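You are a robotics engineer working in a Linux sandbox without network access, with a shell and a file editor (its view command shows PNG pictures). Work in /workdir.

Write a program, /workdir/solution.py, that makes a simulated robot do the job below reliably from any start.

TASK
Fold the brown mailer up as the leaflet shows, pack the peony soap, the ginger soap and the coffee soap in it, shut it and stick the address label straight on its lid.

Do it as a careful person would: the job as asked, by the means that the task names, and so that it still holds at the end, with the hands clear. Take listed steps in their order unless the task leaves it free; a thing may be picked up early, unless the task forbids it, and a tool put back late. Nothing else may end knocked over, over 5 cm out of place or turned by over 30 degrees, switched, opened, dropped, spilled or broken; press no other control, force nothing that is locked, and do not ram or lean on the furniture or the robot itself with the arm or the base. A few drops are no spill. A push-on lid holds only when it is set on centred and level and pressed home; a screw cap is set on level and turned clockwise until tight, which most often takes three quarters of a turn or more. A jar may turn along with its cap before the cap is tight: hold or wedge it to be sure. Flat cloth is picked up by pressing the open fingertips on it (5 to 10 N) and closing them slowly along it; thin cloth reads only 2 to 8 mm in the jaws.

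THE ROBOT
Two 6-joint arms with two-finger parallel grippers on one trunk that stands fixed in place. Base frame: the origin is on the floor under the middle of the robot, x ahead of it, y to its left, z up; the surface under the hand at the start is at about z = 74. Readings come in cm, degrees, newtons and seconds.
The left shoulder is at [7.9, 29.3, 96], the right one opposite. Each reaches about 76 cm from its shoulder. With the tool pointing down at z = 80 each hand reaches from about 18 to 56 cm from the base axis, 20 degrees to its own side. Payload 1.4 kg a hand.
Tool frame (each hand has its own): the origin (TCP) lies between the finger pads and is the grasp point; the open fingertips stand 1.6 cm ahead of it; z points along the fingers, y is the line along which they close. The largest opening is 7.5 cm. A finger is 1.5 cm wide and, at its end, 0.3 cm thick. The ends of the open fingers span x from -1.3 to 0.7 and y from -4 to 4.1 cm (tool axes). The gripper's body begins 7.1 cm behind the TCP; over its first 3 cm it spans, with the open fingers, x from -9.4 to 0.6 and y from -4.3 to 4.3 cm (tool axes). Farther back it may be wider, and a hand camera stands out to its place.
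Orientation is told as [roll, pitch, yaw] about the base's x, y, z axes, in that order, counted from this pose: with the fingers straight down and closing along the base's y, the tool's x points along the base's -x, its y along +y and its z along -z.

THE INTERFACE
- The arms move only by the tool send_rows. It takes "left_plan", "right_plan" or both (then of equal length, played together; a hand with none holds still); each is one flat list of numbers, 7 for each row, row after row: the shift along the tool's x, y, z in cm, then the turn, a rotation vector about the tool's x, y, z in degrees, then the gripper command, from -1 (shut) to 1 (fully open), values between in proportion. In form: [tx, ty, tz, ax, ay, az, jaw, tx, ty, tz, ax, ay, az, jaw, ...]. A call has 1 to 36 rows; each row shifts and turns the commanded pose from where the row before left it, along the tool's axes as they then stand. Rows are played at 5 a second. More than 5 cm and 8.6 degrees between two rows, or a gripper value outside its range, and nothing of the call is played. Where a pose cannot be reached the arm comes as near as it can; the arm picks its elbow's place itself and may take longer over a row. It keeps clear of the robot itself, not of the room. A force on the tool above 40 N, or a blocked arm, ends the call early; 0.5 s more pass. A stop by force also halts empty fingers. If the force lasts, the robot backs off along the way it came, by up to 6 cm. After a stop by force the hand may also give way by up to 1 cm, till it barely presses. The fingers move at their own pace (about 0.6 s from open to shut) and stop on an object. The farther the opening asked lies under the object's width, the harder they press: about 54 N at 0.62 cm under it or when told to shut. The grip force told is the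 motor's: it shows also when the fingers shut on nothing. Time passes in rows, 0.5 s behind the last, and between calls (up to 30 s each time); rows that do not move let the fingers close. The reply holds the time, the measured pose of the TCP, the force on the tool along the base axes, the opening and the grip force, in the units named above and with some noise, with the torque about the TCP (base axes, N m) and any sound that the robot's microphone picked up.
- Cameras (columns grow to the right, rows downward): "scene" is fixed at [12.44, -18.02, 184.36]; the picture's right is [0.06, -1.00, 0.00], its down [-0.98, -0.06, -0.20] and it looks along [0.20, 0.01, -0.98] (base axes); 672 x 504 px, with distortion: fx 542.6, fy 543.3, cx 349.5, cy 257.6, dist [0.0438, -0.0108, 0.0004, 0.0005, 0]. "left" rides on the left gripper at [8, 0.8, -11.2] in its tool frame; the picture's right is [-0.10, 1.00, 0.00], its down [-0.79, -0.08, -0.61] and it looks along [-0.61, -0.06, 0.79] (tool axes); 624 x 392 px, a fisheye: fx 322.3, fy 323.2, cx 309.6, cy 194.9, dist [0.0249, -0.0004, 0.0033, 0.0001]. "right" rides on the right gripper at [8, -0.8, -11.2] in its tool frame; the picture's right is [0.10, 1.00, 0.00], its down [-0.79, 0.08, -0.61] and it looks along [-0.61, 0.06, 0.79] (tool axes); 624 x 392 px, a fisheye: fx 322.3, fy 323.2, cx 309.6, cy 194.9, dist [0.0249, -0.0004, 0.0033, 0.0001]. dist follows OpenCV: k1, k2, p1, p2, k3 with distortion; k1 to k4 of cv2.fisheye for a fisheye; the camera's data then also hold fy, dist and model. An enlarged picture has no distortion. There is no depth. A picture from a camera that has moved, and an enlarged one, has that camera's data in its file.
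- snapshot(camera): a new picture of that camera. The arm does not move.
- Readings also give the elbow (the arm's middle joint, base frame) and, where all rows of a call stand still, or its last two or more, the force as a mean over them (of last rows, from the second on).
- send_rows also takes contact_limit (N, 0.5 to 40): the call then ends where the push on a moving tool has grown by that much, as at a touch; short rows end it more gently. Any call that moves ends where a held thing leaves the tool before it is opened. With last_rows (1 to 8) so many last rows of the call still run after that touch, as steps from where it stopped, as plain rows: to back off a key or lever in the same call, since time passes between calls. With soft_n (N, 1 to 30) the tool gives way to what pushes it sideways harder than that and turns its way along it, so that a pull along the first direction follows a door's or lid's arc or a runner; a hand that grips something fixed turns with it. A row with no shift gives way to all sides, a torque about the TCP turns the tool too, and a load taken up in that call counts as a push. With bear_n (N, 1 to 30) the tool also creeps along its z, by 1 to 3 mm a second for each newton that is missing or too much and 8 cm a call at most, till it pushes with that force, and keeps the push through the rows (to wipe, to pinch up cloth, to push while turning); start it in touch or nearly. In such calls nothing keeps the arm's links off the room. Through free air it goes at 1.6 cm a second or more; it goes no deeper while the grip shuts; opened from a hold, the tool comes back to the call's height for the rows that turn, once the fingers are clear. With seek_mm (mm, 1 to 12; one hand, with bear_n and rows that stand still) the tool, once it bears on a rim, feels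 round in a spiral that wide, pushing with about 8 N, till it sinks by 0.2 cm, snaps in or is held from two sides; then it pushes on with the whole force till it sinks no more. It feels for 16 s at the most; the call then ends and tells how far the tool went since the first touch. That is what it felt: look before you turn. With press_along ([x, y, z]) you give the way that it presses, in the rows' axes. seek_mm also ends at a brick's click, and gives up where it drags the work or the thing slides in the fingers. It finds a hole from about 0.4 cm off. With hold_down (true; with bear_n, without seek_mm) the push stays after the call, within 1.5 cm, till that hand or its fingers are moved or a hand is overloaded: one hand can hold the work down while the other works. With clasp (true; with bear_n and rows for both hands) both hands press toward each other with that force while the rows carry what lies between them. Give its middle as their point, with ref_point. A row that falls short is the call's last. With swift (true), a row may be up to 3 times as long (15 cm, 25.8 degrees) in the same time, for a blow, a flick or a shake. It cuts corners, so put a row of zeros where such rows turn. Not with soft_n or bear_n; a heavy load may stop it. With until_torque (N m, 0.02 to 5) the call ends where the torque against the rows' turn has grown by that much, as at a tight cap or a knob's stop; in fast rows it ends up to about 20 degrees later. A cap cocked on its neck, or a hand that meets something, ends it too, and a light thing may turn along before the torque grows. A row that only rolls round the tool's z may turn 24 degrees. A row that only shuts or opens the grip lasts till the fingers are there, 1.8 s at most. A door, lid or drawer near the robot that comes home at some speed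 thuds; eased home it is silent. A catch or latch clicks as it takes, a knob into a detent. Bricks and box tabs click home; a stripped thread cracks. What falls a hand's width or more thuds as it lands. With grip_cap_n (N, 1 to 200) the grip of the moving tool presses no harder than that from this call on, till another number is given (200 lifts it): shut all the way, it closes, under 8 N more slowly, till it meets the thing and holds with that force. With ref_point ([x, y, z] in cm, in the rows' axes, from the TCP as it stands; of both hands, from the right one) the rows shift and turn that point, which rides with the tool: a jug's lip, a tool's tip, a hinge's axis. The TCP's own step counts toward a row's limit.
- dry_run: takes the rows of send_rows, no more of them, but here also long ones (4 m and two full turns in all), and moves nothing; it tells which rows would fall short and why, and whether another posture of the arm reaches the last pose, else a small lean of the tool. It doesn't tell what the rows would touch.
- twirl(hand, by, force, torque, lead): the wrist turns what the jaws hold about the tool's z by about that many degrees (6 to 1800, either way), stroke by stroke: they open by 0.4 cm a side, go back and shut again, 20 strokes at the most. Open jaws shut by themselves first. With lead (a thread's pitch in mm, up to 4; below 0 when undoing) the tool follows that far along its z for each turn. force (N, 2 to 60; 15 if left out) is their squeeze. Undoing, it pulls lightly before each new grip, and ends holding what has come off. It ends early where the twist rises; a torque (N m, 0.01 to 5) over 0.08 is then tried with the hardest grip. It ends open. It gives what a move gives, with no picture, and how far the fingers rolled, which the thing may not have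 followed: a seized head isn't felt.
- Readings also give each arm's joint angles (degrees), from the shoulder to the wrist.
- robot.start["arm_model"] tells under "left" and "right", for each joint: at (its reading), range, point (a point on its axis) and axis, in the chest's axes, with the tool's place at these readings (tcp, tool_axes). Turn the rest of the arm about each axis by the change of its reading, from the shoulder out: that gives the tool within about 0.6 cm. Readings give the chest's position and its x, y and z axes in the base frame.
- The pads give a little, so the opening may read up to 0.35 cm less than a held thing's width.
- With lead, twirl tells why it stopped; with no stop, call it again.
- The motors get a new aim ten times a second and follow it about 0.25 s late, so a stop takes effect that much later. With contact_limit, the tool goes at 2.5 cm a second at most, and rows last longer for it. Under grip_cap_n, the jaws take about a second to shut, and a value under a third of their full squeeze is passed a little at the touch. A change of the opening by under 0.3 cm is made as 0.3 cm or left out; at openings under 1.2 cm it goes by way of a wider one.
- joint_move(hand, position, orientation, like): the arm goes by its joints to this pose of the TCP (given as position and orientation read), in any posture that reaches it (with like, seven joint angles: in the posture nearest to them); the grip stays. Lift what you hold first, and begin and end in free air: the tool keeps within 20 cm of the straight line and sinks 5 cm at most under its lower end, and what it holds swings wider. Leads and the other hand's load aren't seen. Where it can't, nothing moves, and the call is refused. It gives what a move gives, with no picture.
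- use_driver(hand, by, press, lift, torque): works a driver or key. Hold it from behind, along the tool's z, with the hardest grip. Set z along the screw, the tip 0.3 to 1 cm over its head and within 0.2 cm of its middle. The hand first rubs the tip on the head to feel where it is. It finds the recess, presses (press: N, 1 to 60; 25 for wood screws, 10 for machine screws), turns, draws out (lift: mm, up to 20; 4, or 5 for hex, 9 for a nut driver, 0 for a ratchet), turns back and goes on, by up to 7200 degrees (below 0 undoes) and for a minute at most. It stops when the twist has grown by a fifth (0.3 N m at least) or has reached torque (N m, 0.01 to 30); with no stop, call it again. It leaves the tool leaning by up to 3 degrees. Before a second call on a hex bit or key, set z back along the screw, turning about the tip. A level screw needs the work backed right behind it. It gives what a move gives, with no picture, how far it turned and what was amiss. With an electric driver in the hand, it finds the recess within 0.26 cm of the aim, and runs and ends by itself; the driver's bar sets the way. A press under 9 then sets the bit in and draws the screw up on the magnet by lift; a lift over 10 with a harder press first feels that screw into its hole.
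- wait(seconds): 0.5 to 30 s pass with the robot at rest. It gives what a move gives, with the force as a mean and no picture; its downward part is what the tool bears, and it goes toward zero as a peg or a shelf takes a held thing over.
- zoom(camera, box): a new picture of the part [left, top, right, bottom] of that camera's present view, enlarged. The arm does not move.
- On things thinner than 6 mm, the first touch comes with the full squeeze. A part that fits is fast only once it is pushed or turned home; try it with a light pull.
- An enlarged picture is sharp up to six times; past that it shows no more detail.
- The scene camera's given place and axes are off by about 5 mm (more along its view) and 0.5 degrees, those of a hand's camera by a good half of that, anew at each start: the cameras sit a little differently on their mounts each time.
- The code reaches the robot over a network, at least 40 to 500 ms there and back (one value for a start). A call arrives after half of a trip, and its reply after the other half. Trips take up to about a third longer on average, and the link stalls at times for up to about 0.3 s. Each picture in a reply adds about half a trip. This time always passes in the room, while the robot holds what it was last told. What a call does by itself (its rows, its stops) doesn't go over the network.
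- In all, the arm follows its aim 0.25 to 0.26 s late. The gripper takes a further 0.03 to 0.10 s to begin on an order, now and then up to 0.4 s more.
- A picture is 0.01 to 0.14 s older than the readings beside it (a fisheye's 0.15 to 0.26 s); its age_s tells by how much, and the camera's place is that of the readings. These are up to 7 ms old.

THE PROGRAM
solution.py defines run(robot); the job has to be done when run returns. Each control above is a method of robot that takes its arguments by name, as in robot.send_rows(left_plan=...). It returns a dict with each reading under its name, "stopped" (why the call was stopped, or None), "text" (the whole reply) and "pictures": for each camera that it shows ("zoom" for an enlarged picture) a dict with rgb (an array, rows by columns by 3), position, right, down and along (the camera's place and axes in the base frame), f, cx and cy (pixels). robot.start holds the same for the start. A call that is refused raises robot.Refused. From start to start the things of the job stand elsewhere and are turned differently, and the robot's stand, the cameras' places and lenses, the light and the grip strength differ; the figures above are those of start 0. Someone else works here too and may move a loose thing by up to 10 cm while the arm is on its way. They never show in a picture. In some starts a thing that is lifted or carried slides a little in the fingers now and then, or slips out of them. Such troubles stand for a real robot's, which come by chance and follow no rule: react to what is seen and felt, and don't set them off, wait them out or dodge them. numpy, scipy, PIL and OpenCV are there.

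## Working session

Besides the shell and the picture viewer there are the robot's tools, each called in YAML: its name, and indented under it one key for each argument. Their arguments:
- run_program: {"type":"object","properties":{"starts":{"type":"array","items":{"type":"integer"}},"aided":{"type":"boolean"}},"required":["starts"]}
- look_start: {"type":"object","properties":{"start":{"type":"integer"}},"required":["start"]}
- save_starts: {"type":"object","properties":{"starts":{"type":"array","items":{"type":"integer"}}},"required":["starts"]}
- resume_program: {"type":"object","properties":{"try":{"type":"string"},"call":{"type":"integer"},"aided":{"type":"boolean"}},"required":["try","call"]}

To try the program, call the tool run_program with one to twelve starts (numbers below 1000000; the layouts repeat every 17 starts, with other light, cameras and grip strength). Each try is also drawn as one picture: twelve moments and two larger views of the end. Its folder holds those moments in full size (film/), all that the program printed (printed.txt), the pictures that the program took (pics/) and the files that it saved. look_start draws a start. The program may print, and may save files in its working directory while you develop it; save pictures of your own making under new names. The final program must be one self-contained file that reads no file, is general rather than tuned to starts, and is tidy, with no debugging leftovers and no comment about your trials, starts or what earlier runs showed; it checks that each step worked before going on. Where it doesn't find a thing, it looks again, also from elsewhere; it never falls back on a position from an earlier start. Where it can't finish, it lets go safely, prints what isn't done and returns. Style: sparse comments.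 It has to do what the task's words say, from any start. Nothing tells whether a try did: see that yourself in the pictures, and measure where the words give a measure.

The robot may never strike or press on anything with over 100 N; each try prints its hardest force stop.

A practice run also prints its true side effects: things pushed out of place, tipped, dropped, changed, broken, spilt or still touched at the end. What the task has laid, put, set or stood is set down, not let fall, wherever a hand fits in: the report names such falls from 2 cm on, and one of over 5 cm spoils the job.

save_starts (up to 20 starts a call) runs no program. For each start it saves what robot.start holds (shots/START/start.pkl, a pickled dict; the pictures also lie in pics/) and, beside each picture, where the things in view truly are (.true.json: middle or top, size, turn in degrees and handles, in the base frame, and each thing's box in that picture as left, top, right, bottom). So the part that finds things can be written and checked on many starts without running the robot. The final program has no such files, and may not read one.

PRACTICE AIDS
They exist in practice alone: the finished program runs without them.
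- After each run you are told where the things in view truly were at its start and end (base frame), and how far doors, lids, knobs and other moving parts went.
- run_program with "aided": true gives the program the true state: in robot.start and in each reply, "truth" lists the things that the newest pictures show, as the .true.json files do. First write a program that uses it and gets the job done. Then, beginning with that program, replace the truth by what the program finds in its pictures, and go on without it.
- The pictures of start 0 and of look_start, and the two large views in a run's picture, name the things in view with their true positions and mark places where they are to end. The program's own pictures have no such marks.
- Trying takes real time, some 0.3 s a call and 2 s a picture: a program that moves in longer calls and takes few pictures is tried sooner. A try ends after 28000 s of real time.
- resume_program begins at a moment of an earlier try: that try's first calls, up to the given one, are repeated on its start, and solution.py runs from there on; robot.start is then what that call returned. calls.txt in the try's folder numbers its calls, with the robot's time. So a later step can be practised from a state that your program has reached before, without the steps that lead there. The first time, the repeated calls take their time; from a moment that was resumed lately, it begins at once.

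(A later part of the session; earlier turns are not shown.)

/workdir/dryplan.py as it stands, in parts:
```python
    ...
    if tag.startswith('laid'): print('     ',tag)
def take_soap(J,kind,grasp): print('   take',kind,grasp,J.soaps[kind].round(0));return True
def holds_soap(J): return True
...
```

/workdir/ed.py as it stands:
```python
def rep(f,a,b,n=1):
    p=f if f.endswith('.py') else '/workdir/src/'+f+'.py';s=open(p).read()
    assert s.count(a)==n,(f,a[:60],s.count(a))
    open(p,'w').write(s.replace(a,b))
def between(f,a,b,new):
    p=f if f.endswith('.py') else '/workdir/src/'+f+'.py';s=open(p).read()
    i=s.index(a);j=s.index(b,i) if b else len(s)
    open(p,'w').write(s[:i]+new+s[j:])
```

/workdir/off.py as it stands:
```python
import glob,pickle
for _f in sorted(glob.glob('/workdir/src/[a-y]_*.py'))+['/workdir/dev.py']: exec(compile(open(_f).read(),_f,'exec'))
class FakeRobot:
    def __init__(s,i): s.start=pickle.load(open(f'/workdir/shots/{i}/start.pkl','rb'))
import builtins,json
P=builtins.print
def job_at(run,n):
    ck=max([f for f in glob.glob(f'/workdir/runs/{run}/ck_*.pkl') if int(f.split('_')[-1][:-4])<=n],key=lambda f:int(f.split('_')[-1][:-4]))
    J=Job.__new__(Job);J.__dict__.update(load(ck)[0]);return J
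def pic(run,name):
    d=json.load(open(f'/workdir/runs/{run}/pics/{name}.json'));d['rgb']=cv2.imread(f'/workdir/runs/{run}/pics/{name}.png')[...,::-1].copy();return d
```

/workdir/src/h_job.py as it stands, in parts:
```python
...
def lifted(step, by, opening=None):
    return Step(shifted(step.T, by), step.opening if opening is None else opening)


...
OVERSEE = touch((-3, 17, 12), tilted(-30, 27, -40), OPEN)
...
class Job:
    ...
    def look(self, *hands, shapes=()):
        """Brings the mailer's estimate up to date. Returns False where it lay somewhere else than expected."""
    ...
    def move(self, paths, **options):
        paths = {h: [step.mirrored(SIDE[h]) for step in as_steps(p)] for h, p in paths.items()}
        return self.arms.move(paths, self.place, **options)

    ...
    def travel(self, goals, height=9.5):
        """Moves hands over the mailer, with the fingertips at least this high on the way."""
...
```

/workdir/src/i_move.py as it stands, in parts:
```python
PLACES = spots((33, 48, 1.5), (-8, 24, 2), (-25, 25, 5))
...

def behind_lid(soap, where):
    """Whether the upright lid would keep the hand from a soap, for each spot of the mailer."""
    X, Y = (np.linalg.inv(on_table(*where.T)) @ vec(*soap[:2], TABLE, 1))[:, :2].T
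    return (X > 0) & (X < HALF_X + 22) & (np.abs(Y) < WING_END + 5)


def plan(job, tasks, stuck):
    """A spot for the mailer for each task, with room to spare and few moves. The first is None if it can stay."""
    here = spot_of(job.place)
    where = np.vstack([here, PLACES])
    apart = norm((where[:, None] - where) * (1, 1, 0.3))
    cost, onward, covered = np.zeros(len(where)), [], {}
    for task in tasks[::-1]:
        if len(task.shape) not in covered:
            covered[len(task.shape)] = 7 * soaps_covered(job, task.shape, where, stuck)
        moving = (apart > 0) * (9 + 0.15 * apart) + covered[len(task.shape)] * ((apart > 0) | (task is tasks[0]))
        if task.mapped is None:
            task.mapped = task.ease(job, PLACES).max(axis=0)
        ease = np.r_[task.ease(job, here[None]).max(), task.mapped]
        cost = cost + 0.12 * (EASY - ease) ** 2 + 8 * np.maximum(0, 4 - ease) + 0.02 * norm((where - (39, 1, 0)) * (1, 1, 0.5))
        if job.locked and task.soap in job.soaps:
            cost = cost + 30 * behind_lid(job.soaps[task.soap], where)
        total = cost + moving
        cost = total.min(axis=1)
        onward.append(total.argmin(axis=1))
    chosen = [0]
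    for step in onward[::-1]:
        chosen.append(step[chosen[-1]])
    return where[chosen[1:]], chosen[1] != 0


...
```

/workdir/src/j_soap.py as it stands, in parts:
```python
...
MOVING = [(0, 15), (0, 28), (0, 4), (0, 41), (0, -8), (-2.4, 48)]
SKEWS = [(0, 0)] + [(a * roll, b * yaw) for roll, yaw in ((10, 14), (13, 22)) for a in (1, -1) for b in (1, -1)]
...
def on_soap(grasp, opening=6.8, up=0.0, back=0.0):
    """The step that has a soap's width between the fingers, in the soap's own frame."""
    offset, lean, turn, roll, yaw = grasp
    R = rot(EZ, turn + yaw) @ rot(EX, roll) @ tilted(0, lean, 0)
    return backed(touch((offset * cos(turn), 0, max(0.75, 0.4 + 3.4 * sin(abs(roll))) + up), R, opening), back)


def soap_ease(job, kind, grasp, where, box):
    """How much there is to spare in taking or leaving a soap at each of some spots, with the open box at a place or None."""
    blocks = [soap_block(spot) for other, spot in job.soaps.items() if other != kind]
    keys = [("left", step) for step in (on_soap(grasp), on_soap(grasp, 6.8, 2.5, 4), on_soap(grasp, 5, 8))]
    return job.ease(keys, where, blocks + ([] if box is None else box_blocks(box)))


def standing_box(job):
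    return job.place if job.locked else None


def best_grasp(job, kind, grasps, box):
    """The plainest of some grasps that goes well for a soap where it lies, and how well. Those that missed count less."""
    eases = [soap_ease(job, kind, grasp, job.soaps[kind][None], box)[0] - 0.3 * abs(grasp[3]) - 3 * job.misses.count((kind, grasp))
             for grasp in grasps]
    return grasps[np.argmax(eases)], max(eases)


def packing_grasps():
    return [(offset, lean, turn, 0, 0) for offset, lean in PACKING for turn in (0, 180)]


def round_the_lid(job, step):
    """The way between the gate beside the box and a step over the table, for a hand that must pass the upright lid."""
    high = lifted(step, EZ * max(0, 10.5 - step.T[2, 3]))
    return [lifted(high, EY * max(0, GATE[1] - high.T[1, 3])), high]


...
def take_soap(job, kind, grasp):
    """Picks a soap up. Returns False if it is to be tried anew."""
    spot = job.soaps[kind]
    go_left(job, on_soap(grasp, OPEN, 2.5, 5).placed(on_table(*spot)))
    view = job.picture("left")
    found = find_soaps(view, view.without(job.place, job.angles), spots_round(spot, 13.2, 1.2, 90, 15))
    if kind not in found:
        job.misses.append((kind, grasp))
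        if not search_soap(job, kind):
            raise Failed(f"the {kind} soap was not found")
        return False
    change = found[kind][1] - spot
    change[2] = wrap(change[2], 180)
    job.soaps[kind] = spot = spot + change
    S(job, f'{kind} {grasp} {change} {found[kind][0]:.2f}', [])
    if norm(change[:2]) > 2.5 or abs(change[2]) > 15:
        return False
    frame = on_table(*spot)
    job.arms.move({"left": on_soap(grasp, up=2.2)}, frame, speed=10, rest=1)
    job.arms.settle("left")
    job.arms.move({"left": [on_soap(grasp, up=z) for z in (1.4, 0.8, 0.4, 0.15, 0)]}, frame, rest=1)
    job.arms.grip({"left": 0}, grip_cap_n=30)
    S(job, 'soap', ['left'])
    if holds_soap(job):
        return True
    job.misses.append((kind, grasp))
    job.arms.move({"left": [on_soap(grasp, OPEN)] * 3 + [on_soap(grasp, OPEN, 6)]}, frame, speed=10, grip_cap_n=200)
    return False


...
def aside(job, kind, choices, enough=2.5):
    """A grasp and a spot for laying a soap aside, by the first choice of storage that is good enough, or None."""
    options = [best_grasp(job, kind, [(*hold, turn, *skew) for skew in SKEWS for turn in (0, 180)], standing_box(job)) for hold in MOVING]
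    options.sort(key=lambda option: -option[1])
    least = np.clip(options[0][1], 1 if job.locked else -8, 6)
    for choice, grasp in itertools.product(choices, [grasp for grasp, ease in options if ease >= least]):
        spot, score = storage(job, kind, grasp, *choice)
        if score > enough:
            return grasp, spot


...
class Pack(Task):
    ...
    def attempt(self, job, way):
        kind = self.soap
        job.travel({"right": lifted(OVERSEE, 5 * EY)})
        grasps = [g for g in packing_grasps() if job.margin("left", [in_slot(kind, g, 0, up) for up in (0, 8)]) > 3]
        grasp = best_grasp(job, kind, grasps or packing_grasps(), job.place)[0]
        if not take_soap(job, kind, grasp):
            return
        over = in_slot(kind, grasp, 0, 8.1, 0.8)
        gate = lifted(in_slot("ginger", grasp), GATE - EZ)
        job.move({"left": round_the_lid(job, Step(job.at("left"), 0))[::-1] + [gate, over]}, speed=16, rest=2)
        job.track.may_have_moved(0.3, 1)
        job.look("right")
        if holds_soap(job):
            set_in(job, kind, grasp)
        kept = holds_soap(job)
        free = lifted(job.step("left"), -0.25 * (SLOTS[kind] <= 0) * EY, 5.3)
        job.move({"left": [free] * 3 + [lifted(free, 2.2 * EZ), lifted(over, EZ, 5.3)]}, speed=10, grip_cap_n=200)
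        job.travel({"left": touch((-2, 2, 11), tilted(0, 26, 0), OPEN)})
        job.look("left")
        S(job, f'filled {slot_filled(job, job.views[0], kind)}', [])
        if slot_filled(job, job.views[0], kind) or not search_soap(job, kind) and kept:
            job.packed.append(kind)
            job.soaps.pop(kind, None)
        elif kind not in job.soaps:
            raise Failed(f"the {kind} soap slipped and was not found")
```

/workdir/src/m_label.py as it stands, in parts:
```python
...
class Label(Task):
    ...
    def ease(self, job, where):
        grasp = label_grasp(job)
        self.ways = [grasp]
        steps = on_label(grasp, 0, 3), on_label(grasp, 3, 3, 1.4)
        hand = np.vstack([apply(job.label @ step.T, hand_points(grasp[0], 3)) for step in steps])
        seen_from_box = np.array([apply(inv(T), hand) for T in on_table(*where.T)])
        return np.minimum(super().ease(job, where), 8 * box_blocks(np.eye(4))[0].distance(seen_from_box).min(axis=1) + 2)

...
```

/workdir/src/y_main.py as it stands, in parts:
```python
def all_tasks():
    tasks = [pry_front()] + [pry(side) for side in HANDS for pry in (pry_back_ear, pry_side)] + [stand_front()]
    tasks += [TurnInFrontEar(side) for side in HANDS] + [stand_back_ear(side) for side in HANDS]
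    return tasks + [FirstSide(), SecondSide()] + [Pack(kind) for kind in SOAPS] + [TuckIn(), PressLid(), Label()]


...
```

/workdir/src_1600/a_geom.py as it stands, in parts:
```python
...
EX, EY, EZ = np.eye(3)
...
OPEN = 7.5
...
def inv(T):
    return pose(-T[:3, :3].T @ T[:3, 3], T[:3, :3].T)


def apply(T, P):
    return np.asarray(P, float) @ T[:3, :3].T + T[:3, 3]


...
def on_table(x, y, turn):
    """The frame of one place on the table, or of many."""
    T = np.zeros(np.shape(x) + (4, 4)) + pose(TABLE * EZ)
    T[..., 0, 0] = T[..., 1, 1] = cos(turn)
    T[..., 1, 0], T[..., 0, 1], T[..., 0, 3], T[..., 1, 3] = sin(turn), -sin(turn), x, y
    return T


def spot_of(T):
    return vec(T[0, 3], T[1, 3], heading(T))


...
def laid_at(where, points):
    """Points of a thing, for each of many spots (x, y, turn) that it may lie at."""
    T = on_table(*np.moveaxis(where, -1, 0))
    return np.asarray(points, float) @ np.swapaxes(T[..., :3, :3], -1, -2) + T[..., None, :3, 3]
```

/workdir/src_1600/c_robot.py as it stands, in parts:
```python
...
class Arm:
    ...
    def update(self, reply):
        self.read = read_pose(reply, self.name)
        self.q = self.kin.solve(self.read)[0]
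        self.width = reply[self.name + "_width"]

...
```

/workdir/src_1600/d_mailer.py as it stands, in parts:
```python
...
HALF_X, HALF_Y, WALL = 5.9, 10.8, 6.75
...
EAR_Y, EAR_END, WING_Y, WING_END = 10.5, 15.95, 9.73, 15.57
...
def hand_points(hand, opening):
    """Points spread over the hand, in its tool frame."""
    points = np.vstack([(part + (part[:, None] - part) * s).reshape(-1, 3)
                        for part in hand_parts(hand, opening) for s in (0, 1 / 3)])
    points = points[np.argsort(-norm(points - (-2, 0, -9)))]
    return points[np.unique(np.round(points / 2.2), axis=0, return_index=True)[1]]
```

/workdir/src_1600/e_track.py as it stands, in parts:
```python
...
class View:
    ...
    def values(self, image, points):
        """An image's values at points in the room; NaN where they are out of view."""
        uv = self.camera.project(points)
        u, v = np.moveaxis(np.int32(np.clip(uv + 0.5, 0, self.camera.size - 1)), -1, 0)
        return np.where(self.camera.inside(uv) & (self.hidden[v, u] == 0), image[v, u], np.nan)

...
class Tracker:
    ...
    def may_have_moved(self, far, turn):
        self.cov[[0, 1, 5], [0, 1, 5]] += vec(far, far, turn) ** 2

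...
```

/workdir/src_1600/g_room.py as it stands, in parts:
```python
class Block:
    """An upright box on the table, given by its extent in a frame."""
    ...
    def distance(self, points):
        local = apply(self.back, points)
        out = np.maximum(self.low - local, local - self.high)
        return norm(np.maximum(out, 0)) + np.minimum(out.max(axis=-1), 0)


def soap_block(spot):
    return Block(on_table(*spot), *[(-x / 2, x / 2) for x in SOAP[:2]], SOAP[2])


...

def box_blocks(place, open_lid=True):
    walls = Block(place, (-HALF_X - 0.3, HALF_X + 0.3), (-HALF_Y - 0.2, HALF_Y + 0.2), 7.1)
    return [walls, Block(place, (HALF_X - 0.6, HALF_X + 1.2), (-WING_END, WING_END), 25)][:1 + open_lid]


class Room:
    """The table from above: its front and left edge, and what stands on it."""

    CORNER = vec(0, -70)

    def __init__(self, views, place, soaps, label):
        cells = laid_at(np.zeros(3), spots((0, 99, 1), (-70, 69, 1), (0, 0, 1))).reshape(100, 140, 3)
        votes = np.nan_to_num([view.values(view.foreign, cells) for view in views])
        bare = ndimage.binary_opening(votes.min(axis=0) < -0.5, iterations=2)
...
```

```bash
cd /workdir && cat > /tmp/e2.py <<'EOF'
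exec(open('/workdir/ed.py').read())
between('j_soap','def soap_ease(','def standing_box(','''def soap_keys(grasp):
    return [("left", step) for step in (on_soap(grasp), on_soap(grasp, 6.8, 2.5, 4), on_soap(grasp, 5, 8))]


def off_box(job, grasp, where, boxes):
    """How far hand and forearm stay from the open box in a grasp, for many spots of the soap or for many of the box."""
    back, least = np.linalg.inv(on_table(*boxes.T)), 9
    for hand, step in soap_keys(grasp):
        limb = job.arms[hand].kin.limb(on_table(*where.T) @ step.T)
        for points, radius in ((laid_at(where, apply(step.T, hand_points(hand, step.opening))), 0), (limb, 5)):
            local = points @ np.swapaxes(back[:, :3, :3], 1, 2) + back[:, None, :3, 3]
            least = np.minimum(least, np.min([block.distance(local).min(axis=1) for block in (WALLS, LID)], axis=0) - radius)
    return least


def soap_ease(job, kind, grasp, where, box):
    """How much there is to spare in taking or leaving a soap at each of some spots, with the open box at a place or None."""
    ease = job.ease(soap_keys(grasp), where, [soap_block(spot) for other, spot in job.soaps.items() if other != kind])
    if box is not None:
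        live = ease > -15
        ease[live] = np.minimum(ease[live], 5 * off_box(job, grasp, where[live], spot_of(box)[None]))
    return ease


def soap_access(job, kind, boxes):
    """How much there is to spare in taking a soap where it lies, for each of many spots of the open box."""
    spot = job.soaps[kind][None]
    free = {grasp: soap_ease(job, kind, grasp, spot, None)[0] for grasp in packing_grasps()}
    if max(free.values()) < 4:
        free.update(best_grasp(job, kind, moving_grasps(hold), None) for hold in MOVING)
    return np.max([np.minimum(free[grasp], 5 * off_box(job, grasp, spot, boxes)) for grasp in sorted(free, key=free.get)[-4:]], axis=0)


''')
rep('j_soap','''def round_the_lid(''','''def moving_grasps(hold):
    return [(*hold, turn, *skew) for skew in SKEWS for turn in (0, 180)]


def round_the_lid(''')
rep('j_soap','[best_grasp(job, kind, [(*hold, turn, *skew) for skew in SKEWS for turn in (0, 180)], standing_box(job)) for hold in MOVING]','[best_grasp(job, kind, moving_grasps(hold), standing_box(job)) for hold in MOVING]')
between('g_room','def box_blocks(','class Room','''WALLS = Block(np.eye(4), (-HALF_X - 0.3, HALF_X + 0.3), (-HALF_Y - 0.2, HALF_Y + 0.2), 7.1)
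LID = Block(np.eye(4), (HALF_X - 0.6, HALF_X + 1.2), (-WING_END, WING_END), 25)


''')
rep('m_label','box_blocks(np.eye(4))[0]','WALLS')
between('i_move','def behind_lid(','def plan(','')
rep('i_move','cost = cost + 30 * behind_lid(job.soaps[task.soap], where)','cost = cost + 6 * np.clip(3 - soap_access(job, task.soap, where), 0, 10)')
EOF
python3 /tmp/e2.py; grep -n box_blocks src/*.py; cat > /tmp/t.py <<'EOF'
exec(open('/workdir/off.py').read())
import time
J=job_at('095_start31',336)
P(J.soaps,spot_of(J.place))
for g in packing_grasps():
    sp=J.soaps['coffee'][None]
    P(g,soap_ease(J,'coffee',g,sp,None),off_box(J,g,sp,spot_of(J.place)[None]))
t=time.time();a=soap_access(J,'coffee',PLACES);P(time.time()-t,a.max(),PLACES[a>3].shape)
tasks=all_tasks()
t=time.time();P(plan(J,tasks[-4:],set()),time.time()-t)
# past grasps that went well
import re
for f in sorted(glob.glob('runs/09[135]*/log.txt')):
    run=f.split('/')[1];L=open(f).read().split('\n');n=0;out=[]
    for l in L:
        m=re.match(r'== call (\d+)',l)
        if m: n=int(m[1])
        m=re.match(r'(peony|ginger|coffee) (\(.*?\))',l)
        if m:
            try: J=job_at(run,n)
            except Exception: continue
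            if J.locked and m[1] in J.soaps: out.append(f'{m[1][0]}{off_box(J,eval(m[2]),J.soaps[m[1]][None],spot_of(J.place)[None])[0]:.1f}')
    P(run,*out)
EOF
python3 /tmp/t.py
```

```text
{'coffee': array([ 71.5,  36. , 225. ])} [ 45.65  20.98 -17.6 ]
(0, 30, 0, 0, 0) [-219.35] [-1.56]
(0, 30, 180, 0, 0) [-71.34] [-3.62]
(0.8, 36, 0, 0, 0) [-235.69] [-1.24]
(0.8, 36, 180, 0, 0) [-56.41] [-3.84]
(-1.2, 22, 0, 0, 0) [-197.53] [-1.94]
(-1.2, 22, 180, 0, 0) [-90.32] [-3.28]
(-1.8, 17, 0, 0, 0) [-182.2] [-2.19]
(-1.8, 17, 180, 0, 0) [-103.09] [-3.06]
(1.5, 42, 0, 0, 0) [-251.98] [-0.89]
(1.5, 42, 180, 0, 0) [-41.03] [-4.06]
1.780472993850708 11.0 (1376, 3)
(array([[42., 12.,  0.],
       [39.,  8.,  0.],
       [42.,  8.,  0.],
       [42.,  8.,  0.]]), np.True_) 3.4996302127838135
091_start10 p5.3 g7.6 c9.0
091_start11 p4.3 g9.0 c9.0
091_start14
091_start9 p9.0 g9.0 c9.0
093_start13 p6.3 g3.0 c9.0
093_start14 p-5.4 p-4.3 g9.0 c9.0
093_start15 p0.9 g9.0 c9.0
093_start16 p0.9 g7.2 c5.3
095_start17 p3.8 p4.8 g6.2 c4.5
095_start21 p6.3 g9.0 c5.4
095_start23 p9.0 g9.0 c9.0
095_start31 p0.1 p3.5 p-1.5 g1.9 c-4.1 c-3.7 c-4.2 c-4.3
```

```bash
cd /workdir && cat > /tmp/e3.py <<'EOF'
exec(open('/workdir/ed.py').read())
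rep('j_soap','''    job.misses.append((kind, grasp))
    job.arms.move({"left": [on_soap(grasp, OPEN)] * 3 + [on_soap(grasp, OPEN, 6)]}, frame, speed=10, grip_cap_n=200)
    return False
''','''    job.misses.append((kind, grasp))
    job.arms.move({"left": [on_soap(grasp, OPEN)] * 3 + [on_soap(grasp, OPEN, 6)]}, frame, speed=10, grip_cap_n=200)
    if job.locked:
        watch_box(job, (1, 4))
    return False
''')
rep('j_soap','''def take_soap(''','''def watch_box(job, moved=(0.3, 1)):
    """Looks at the box with the right hand. Returns False where it lay somewhere else than expected."""
    job.travel({"right": lifted(OVERSEE, 5 * EY)})
    job.track.may_have_moved(*moved)
    return job.look("right")


def take_soap(''')
rep('j_soap','''        job.travel({"right": lifted(OVERSEE, 5 * EY)})
        grasps =''','''        if not watch_box(job):
            return
        grasps =''')
rep('j_soap','''        job.track.may_have_moved(0.3, 1)
        job.look("right")
        if holds_soap''','''        watch_box(job)
        if holds_soap''')
EOF
python3 /tmp/e3.py; (python3 dryplan.py 095_start31 093_start15 091_start11 > /tmp/d1.txt 2>&1 &  python3 dryplan.py 093_start14 091_start10 095_start17 > /tmp/d2.txt 2>&1; wait); cat /tmp/d1.txt /tmp/d2.txt | grep -v "^left back\|^left inner\|^right back\|^right inner\|front ear\|^front" | cut -c1-170
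```

```text
===== 095_start31 [46.  9. 24.] {'peony': [70.0, 37.0, 161.0], 'ginger': [56.0, 38.0, 3.0], 'coffee': [46.0, 37.0, 173.0]} 33.5 46.5
   take peony (0, 41, 180, 13, 22) [ 70.  37. 161.]
      laid [ 65.5  42.  180. ]
   take ginger (0, 15, 0, 0, 0) [56. 38.  3.]
      laid [ 55.5  42.  -15. ]
   take coffee (0, 41, 180, 0, 0) [ 46.  37. 173.]
      laid [ 69.5  36.  165. ]
   move [42. 18.  0.]
   move [ 40.5  10.  -10. ]
left side did not    way 1 ease 8 6.0s  
   move [ 45.   6. -25.]
right side did not   way 0 ease 5 12.1s  
   take peony (-2.4, 48, 180, 0, 0) [ 66.  42. 180.]
      laid [ 57.5  32.  180. ]
peony soap is not    way 0 ease 10 14.1s  ((0, 30, 180, 0, 0), np.float64(14.0))
ginger soap is not   way 0 ease 10 4.1s  ((0, 30, 0, 0, 0), np.float64(14.0))
   take coffee (-2.4, 48, 180, 0, 0) [ 70.  36. 165.]
      laid [ 65.5  36.  180. ]
coffee soap is not   way 0 ease 10 8.0s  ((0.8, 36, 180, 0, 0), np.float64(14.0))
   move [39.  8.  0.]
lid is not tucked    way 0 ease -2 2.0s  
   move [42.  8.  0.]
lid is not shut      way 0 ease 14 1.6s  
label is not on th   way 0 ease 11 0.6s  
===== 093_start15 [44.  7. 22.] {'peony': [31.0, 34.0, 41.0], 'ginger': [47.0, 38.0, 77.0], 'coffee': [59.0, 33.0, 110.0]} 24.5 46.5
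   take coffee (-2.4, 48, 180, 0, 0) [ 59.  33. 110.]
      laid [ 58.5  40.  180. ]
   take ginger (0, 15, 0, 0, 0) [47. 38. 77.]
      laid [38.5 42.   0. ]
   take peony (0, 4, 0, 0, 0) [31. 34. 41.]
      laid [ 48.5  42.  -15. ]
   move [ 40.5  10.  -10. ]
left side did not    way 1 ease 12 3.4s  
   move [42. 20.  0.]
right side did not   way 0 ease 13 9.7s  
   move [37.5  2.   5. ]
peony soap is not    way 0 ease 14 9.5s  ((0, 30, 0, 0, 0), np.float64(14.0))
ginger soap is not   way 0 ease 14 3.5s  ((0, 30, 0, 0, 0), np.float64(14.0))
coffee soap is not   way 0 ease 14 2.1s  ((0, 30, 180, 0, 0), np.float64(14.0))
lid is not tucked    way 0 ease 9 0.8s  
lid is not shut      way 0 ease 14 0.5s  
label is not on th   way 0 ease 12 0.7s  
===== 091_start11 [41. 10. 21.] {'coffee': [52.0, 36.0, 141.0], 'peony': [31.0, 40.0, 93.0], 'ginger': [40.0, 42.0, 22.0]} 25.5 46.5
   take coffee (0, 15, 180, 0, 0) [ 52.  36. 141.]
      laid [ 51.5  38.  180. ]
   move [39. 10. -5.]
left side did not    way 5 ease 10 3.3s  
   move [42. 20.  0.]
right side did not   way 0 ease 14 10.1s  
   move [37.5  2.   5. ]
peony soap is not    way 0 ease 14 9.1s  ((-1.8, 17, 0, 0, 0), np.float64(6.585861679968787))
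ginger soap is not   way 0 ease 14 3.4s  ((0, 30, 0, 0, 0), np.float64(14.0))
coffee soap is not   way 0 ease 14 2.2s  ((0, 30, 180, 0, 0), np.float64(14.0))
lid is not tucked    way 0 ease 9 0.8s  
lid is not shut      way 0 ease 14 0.5s  
label is not on th   way 0 ease 11 0.7s  
===== 093_start14 [46.  9. 24.] {'peony': [70.0, 37.0, 160.0], 'ginger': [56.0, 38.0, 2.0], 'coffee': [46.0, 38.0, -8.0]} 34.5 46.5
   take ginger (0, 15, 0, 0, 0) [56. 38.  2.]
      laid [56.5 42.   0. ]
   take ginger (0, 28, 0, 0, 0) [56. 42.  0.]
      laid [ 60.5  42.  -30. ]
   move [ 48.  12. -25.]
   take coffee (-2.4, 48, 0, 0, 0) [46. 38. -8.]
      laid [74.5 30.  15. ]
   move [43.5 14.   0. ]
   move [ 42.   8. -15.]
left side did not    way 0 ease 3 6.3s  
   move [43.5 24.  10. ]
right side did not   way 0 ease 7 12.8s  
   move [45.  6. -5.]
   take peony (-2.4, 48, 180, 0, 0) [ 70.  37. 160.]
      laid [ 62.5  30.  180. ]
peony soap is not    way 0 ease 14 20.0s  ((0, 30, 180, 0, 0), np.float64(14.0))
ginger soap is not   way 0 ease 14 4.1s  ((0, 30, 0, 0, 0), np.float64(14.0))
   take coffee (-2.4, 48, 0, -10, -14) [74. 30. 15.]
      laid [64.5 30.   0. ]
coffee soap is not   way 0 ease 14 7.9s  ((0, 30, 0, 0, 0), np.float64(14.0))
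   move [42.  6. -5.]
lid is not tucked    way 0 ease -4 2.2s  
   move [42.  8.  0.]
lid is not shut      way 0 ease 10 1.8s  
label is not on th   way 0 ease 10 0.7s  
Traceback (most recent call last):
  File "/workdir/dryplan.py", line 32, in <module>
    else: dry(r)
          ~~~^^^
  File "/workdir/dryplan.py", line 13, in dry
    J=job_at(run,14);J.misses=[];J.shifts=[];J.packing=None
  File "<string>", line 8, in job_at
ValueError: max() iterable argument is empty
```

```bash
cd /workdir; for r in runs/095_*; do echo $r $(stat -c %y $r/log.txt | cut -c12-19) $(ls -tr $r | head -1) $(stat -c %y $r/$(ls -tr $r | head -1) | cut -c12-19); done; ls runs | cut -d_ -f1 | uniq -c | sort -n | tail -5; nproc
```

```text
runs/095_start17 18:03:33 film.png 00:00:00
runs/095_start21 18:07:48 film.png 00:00:00
runs/095_start23 18:02:28 film.png 00:00:00
runs/095_start31 18:01:02 film.png 00:00:00
      4 089
      4 091
      4 093
      4 095
      9 073
2
```

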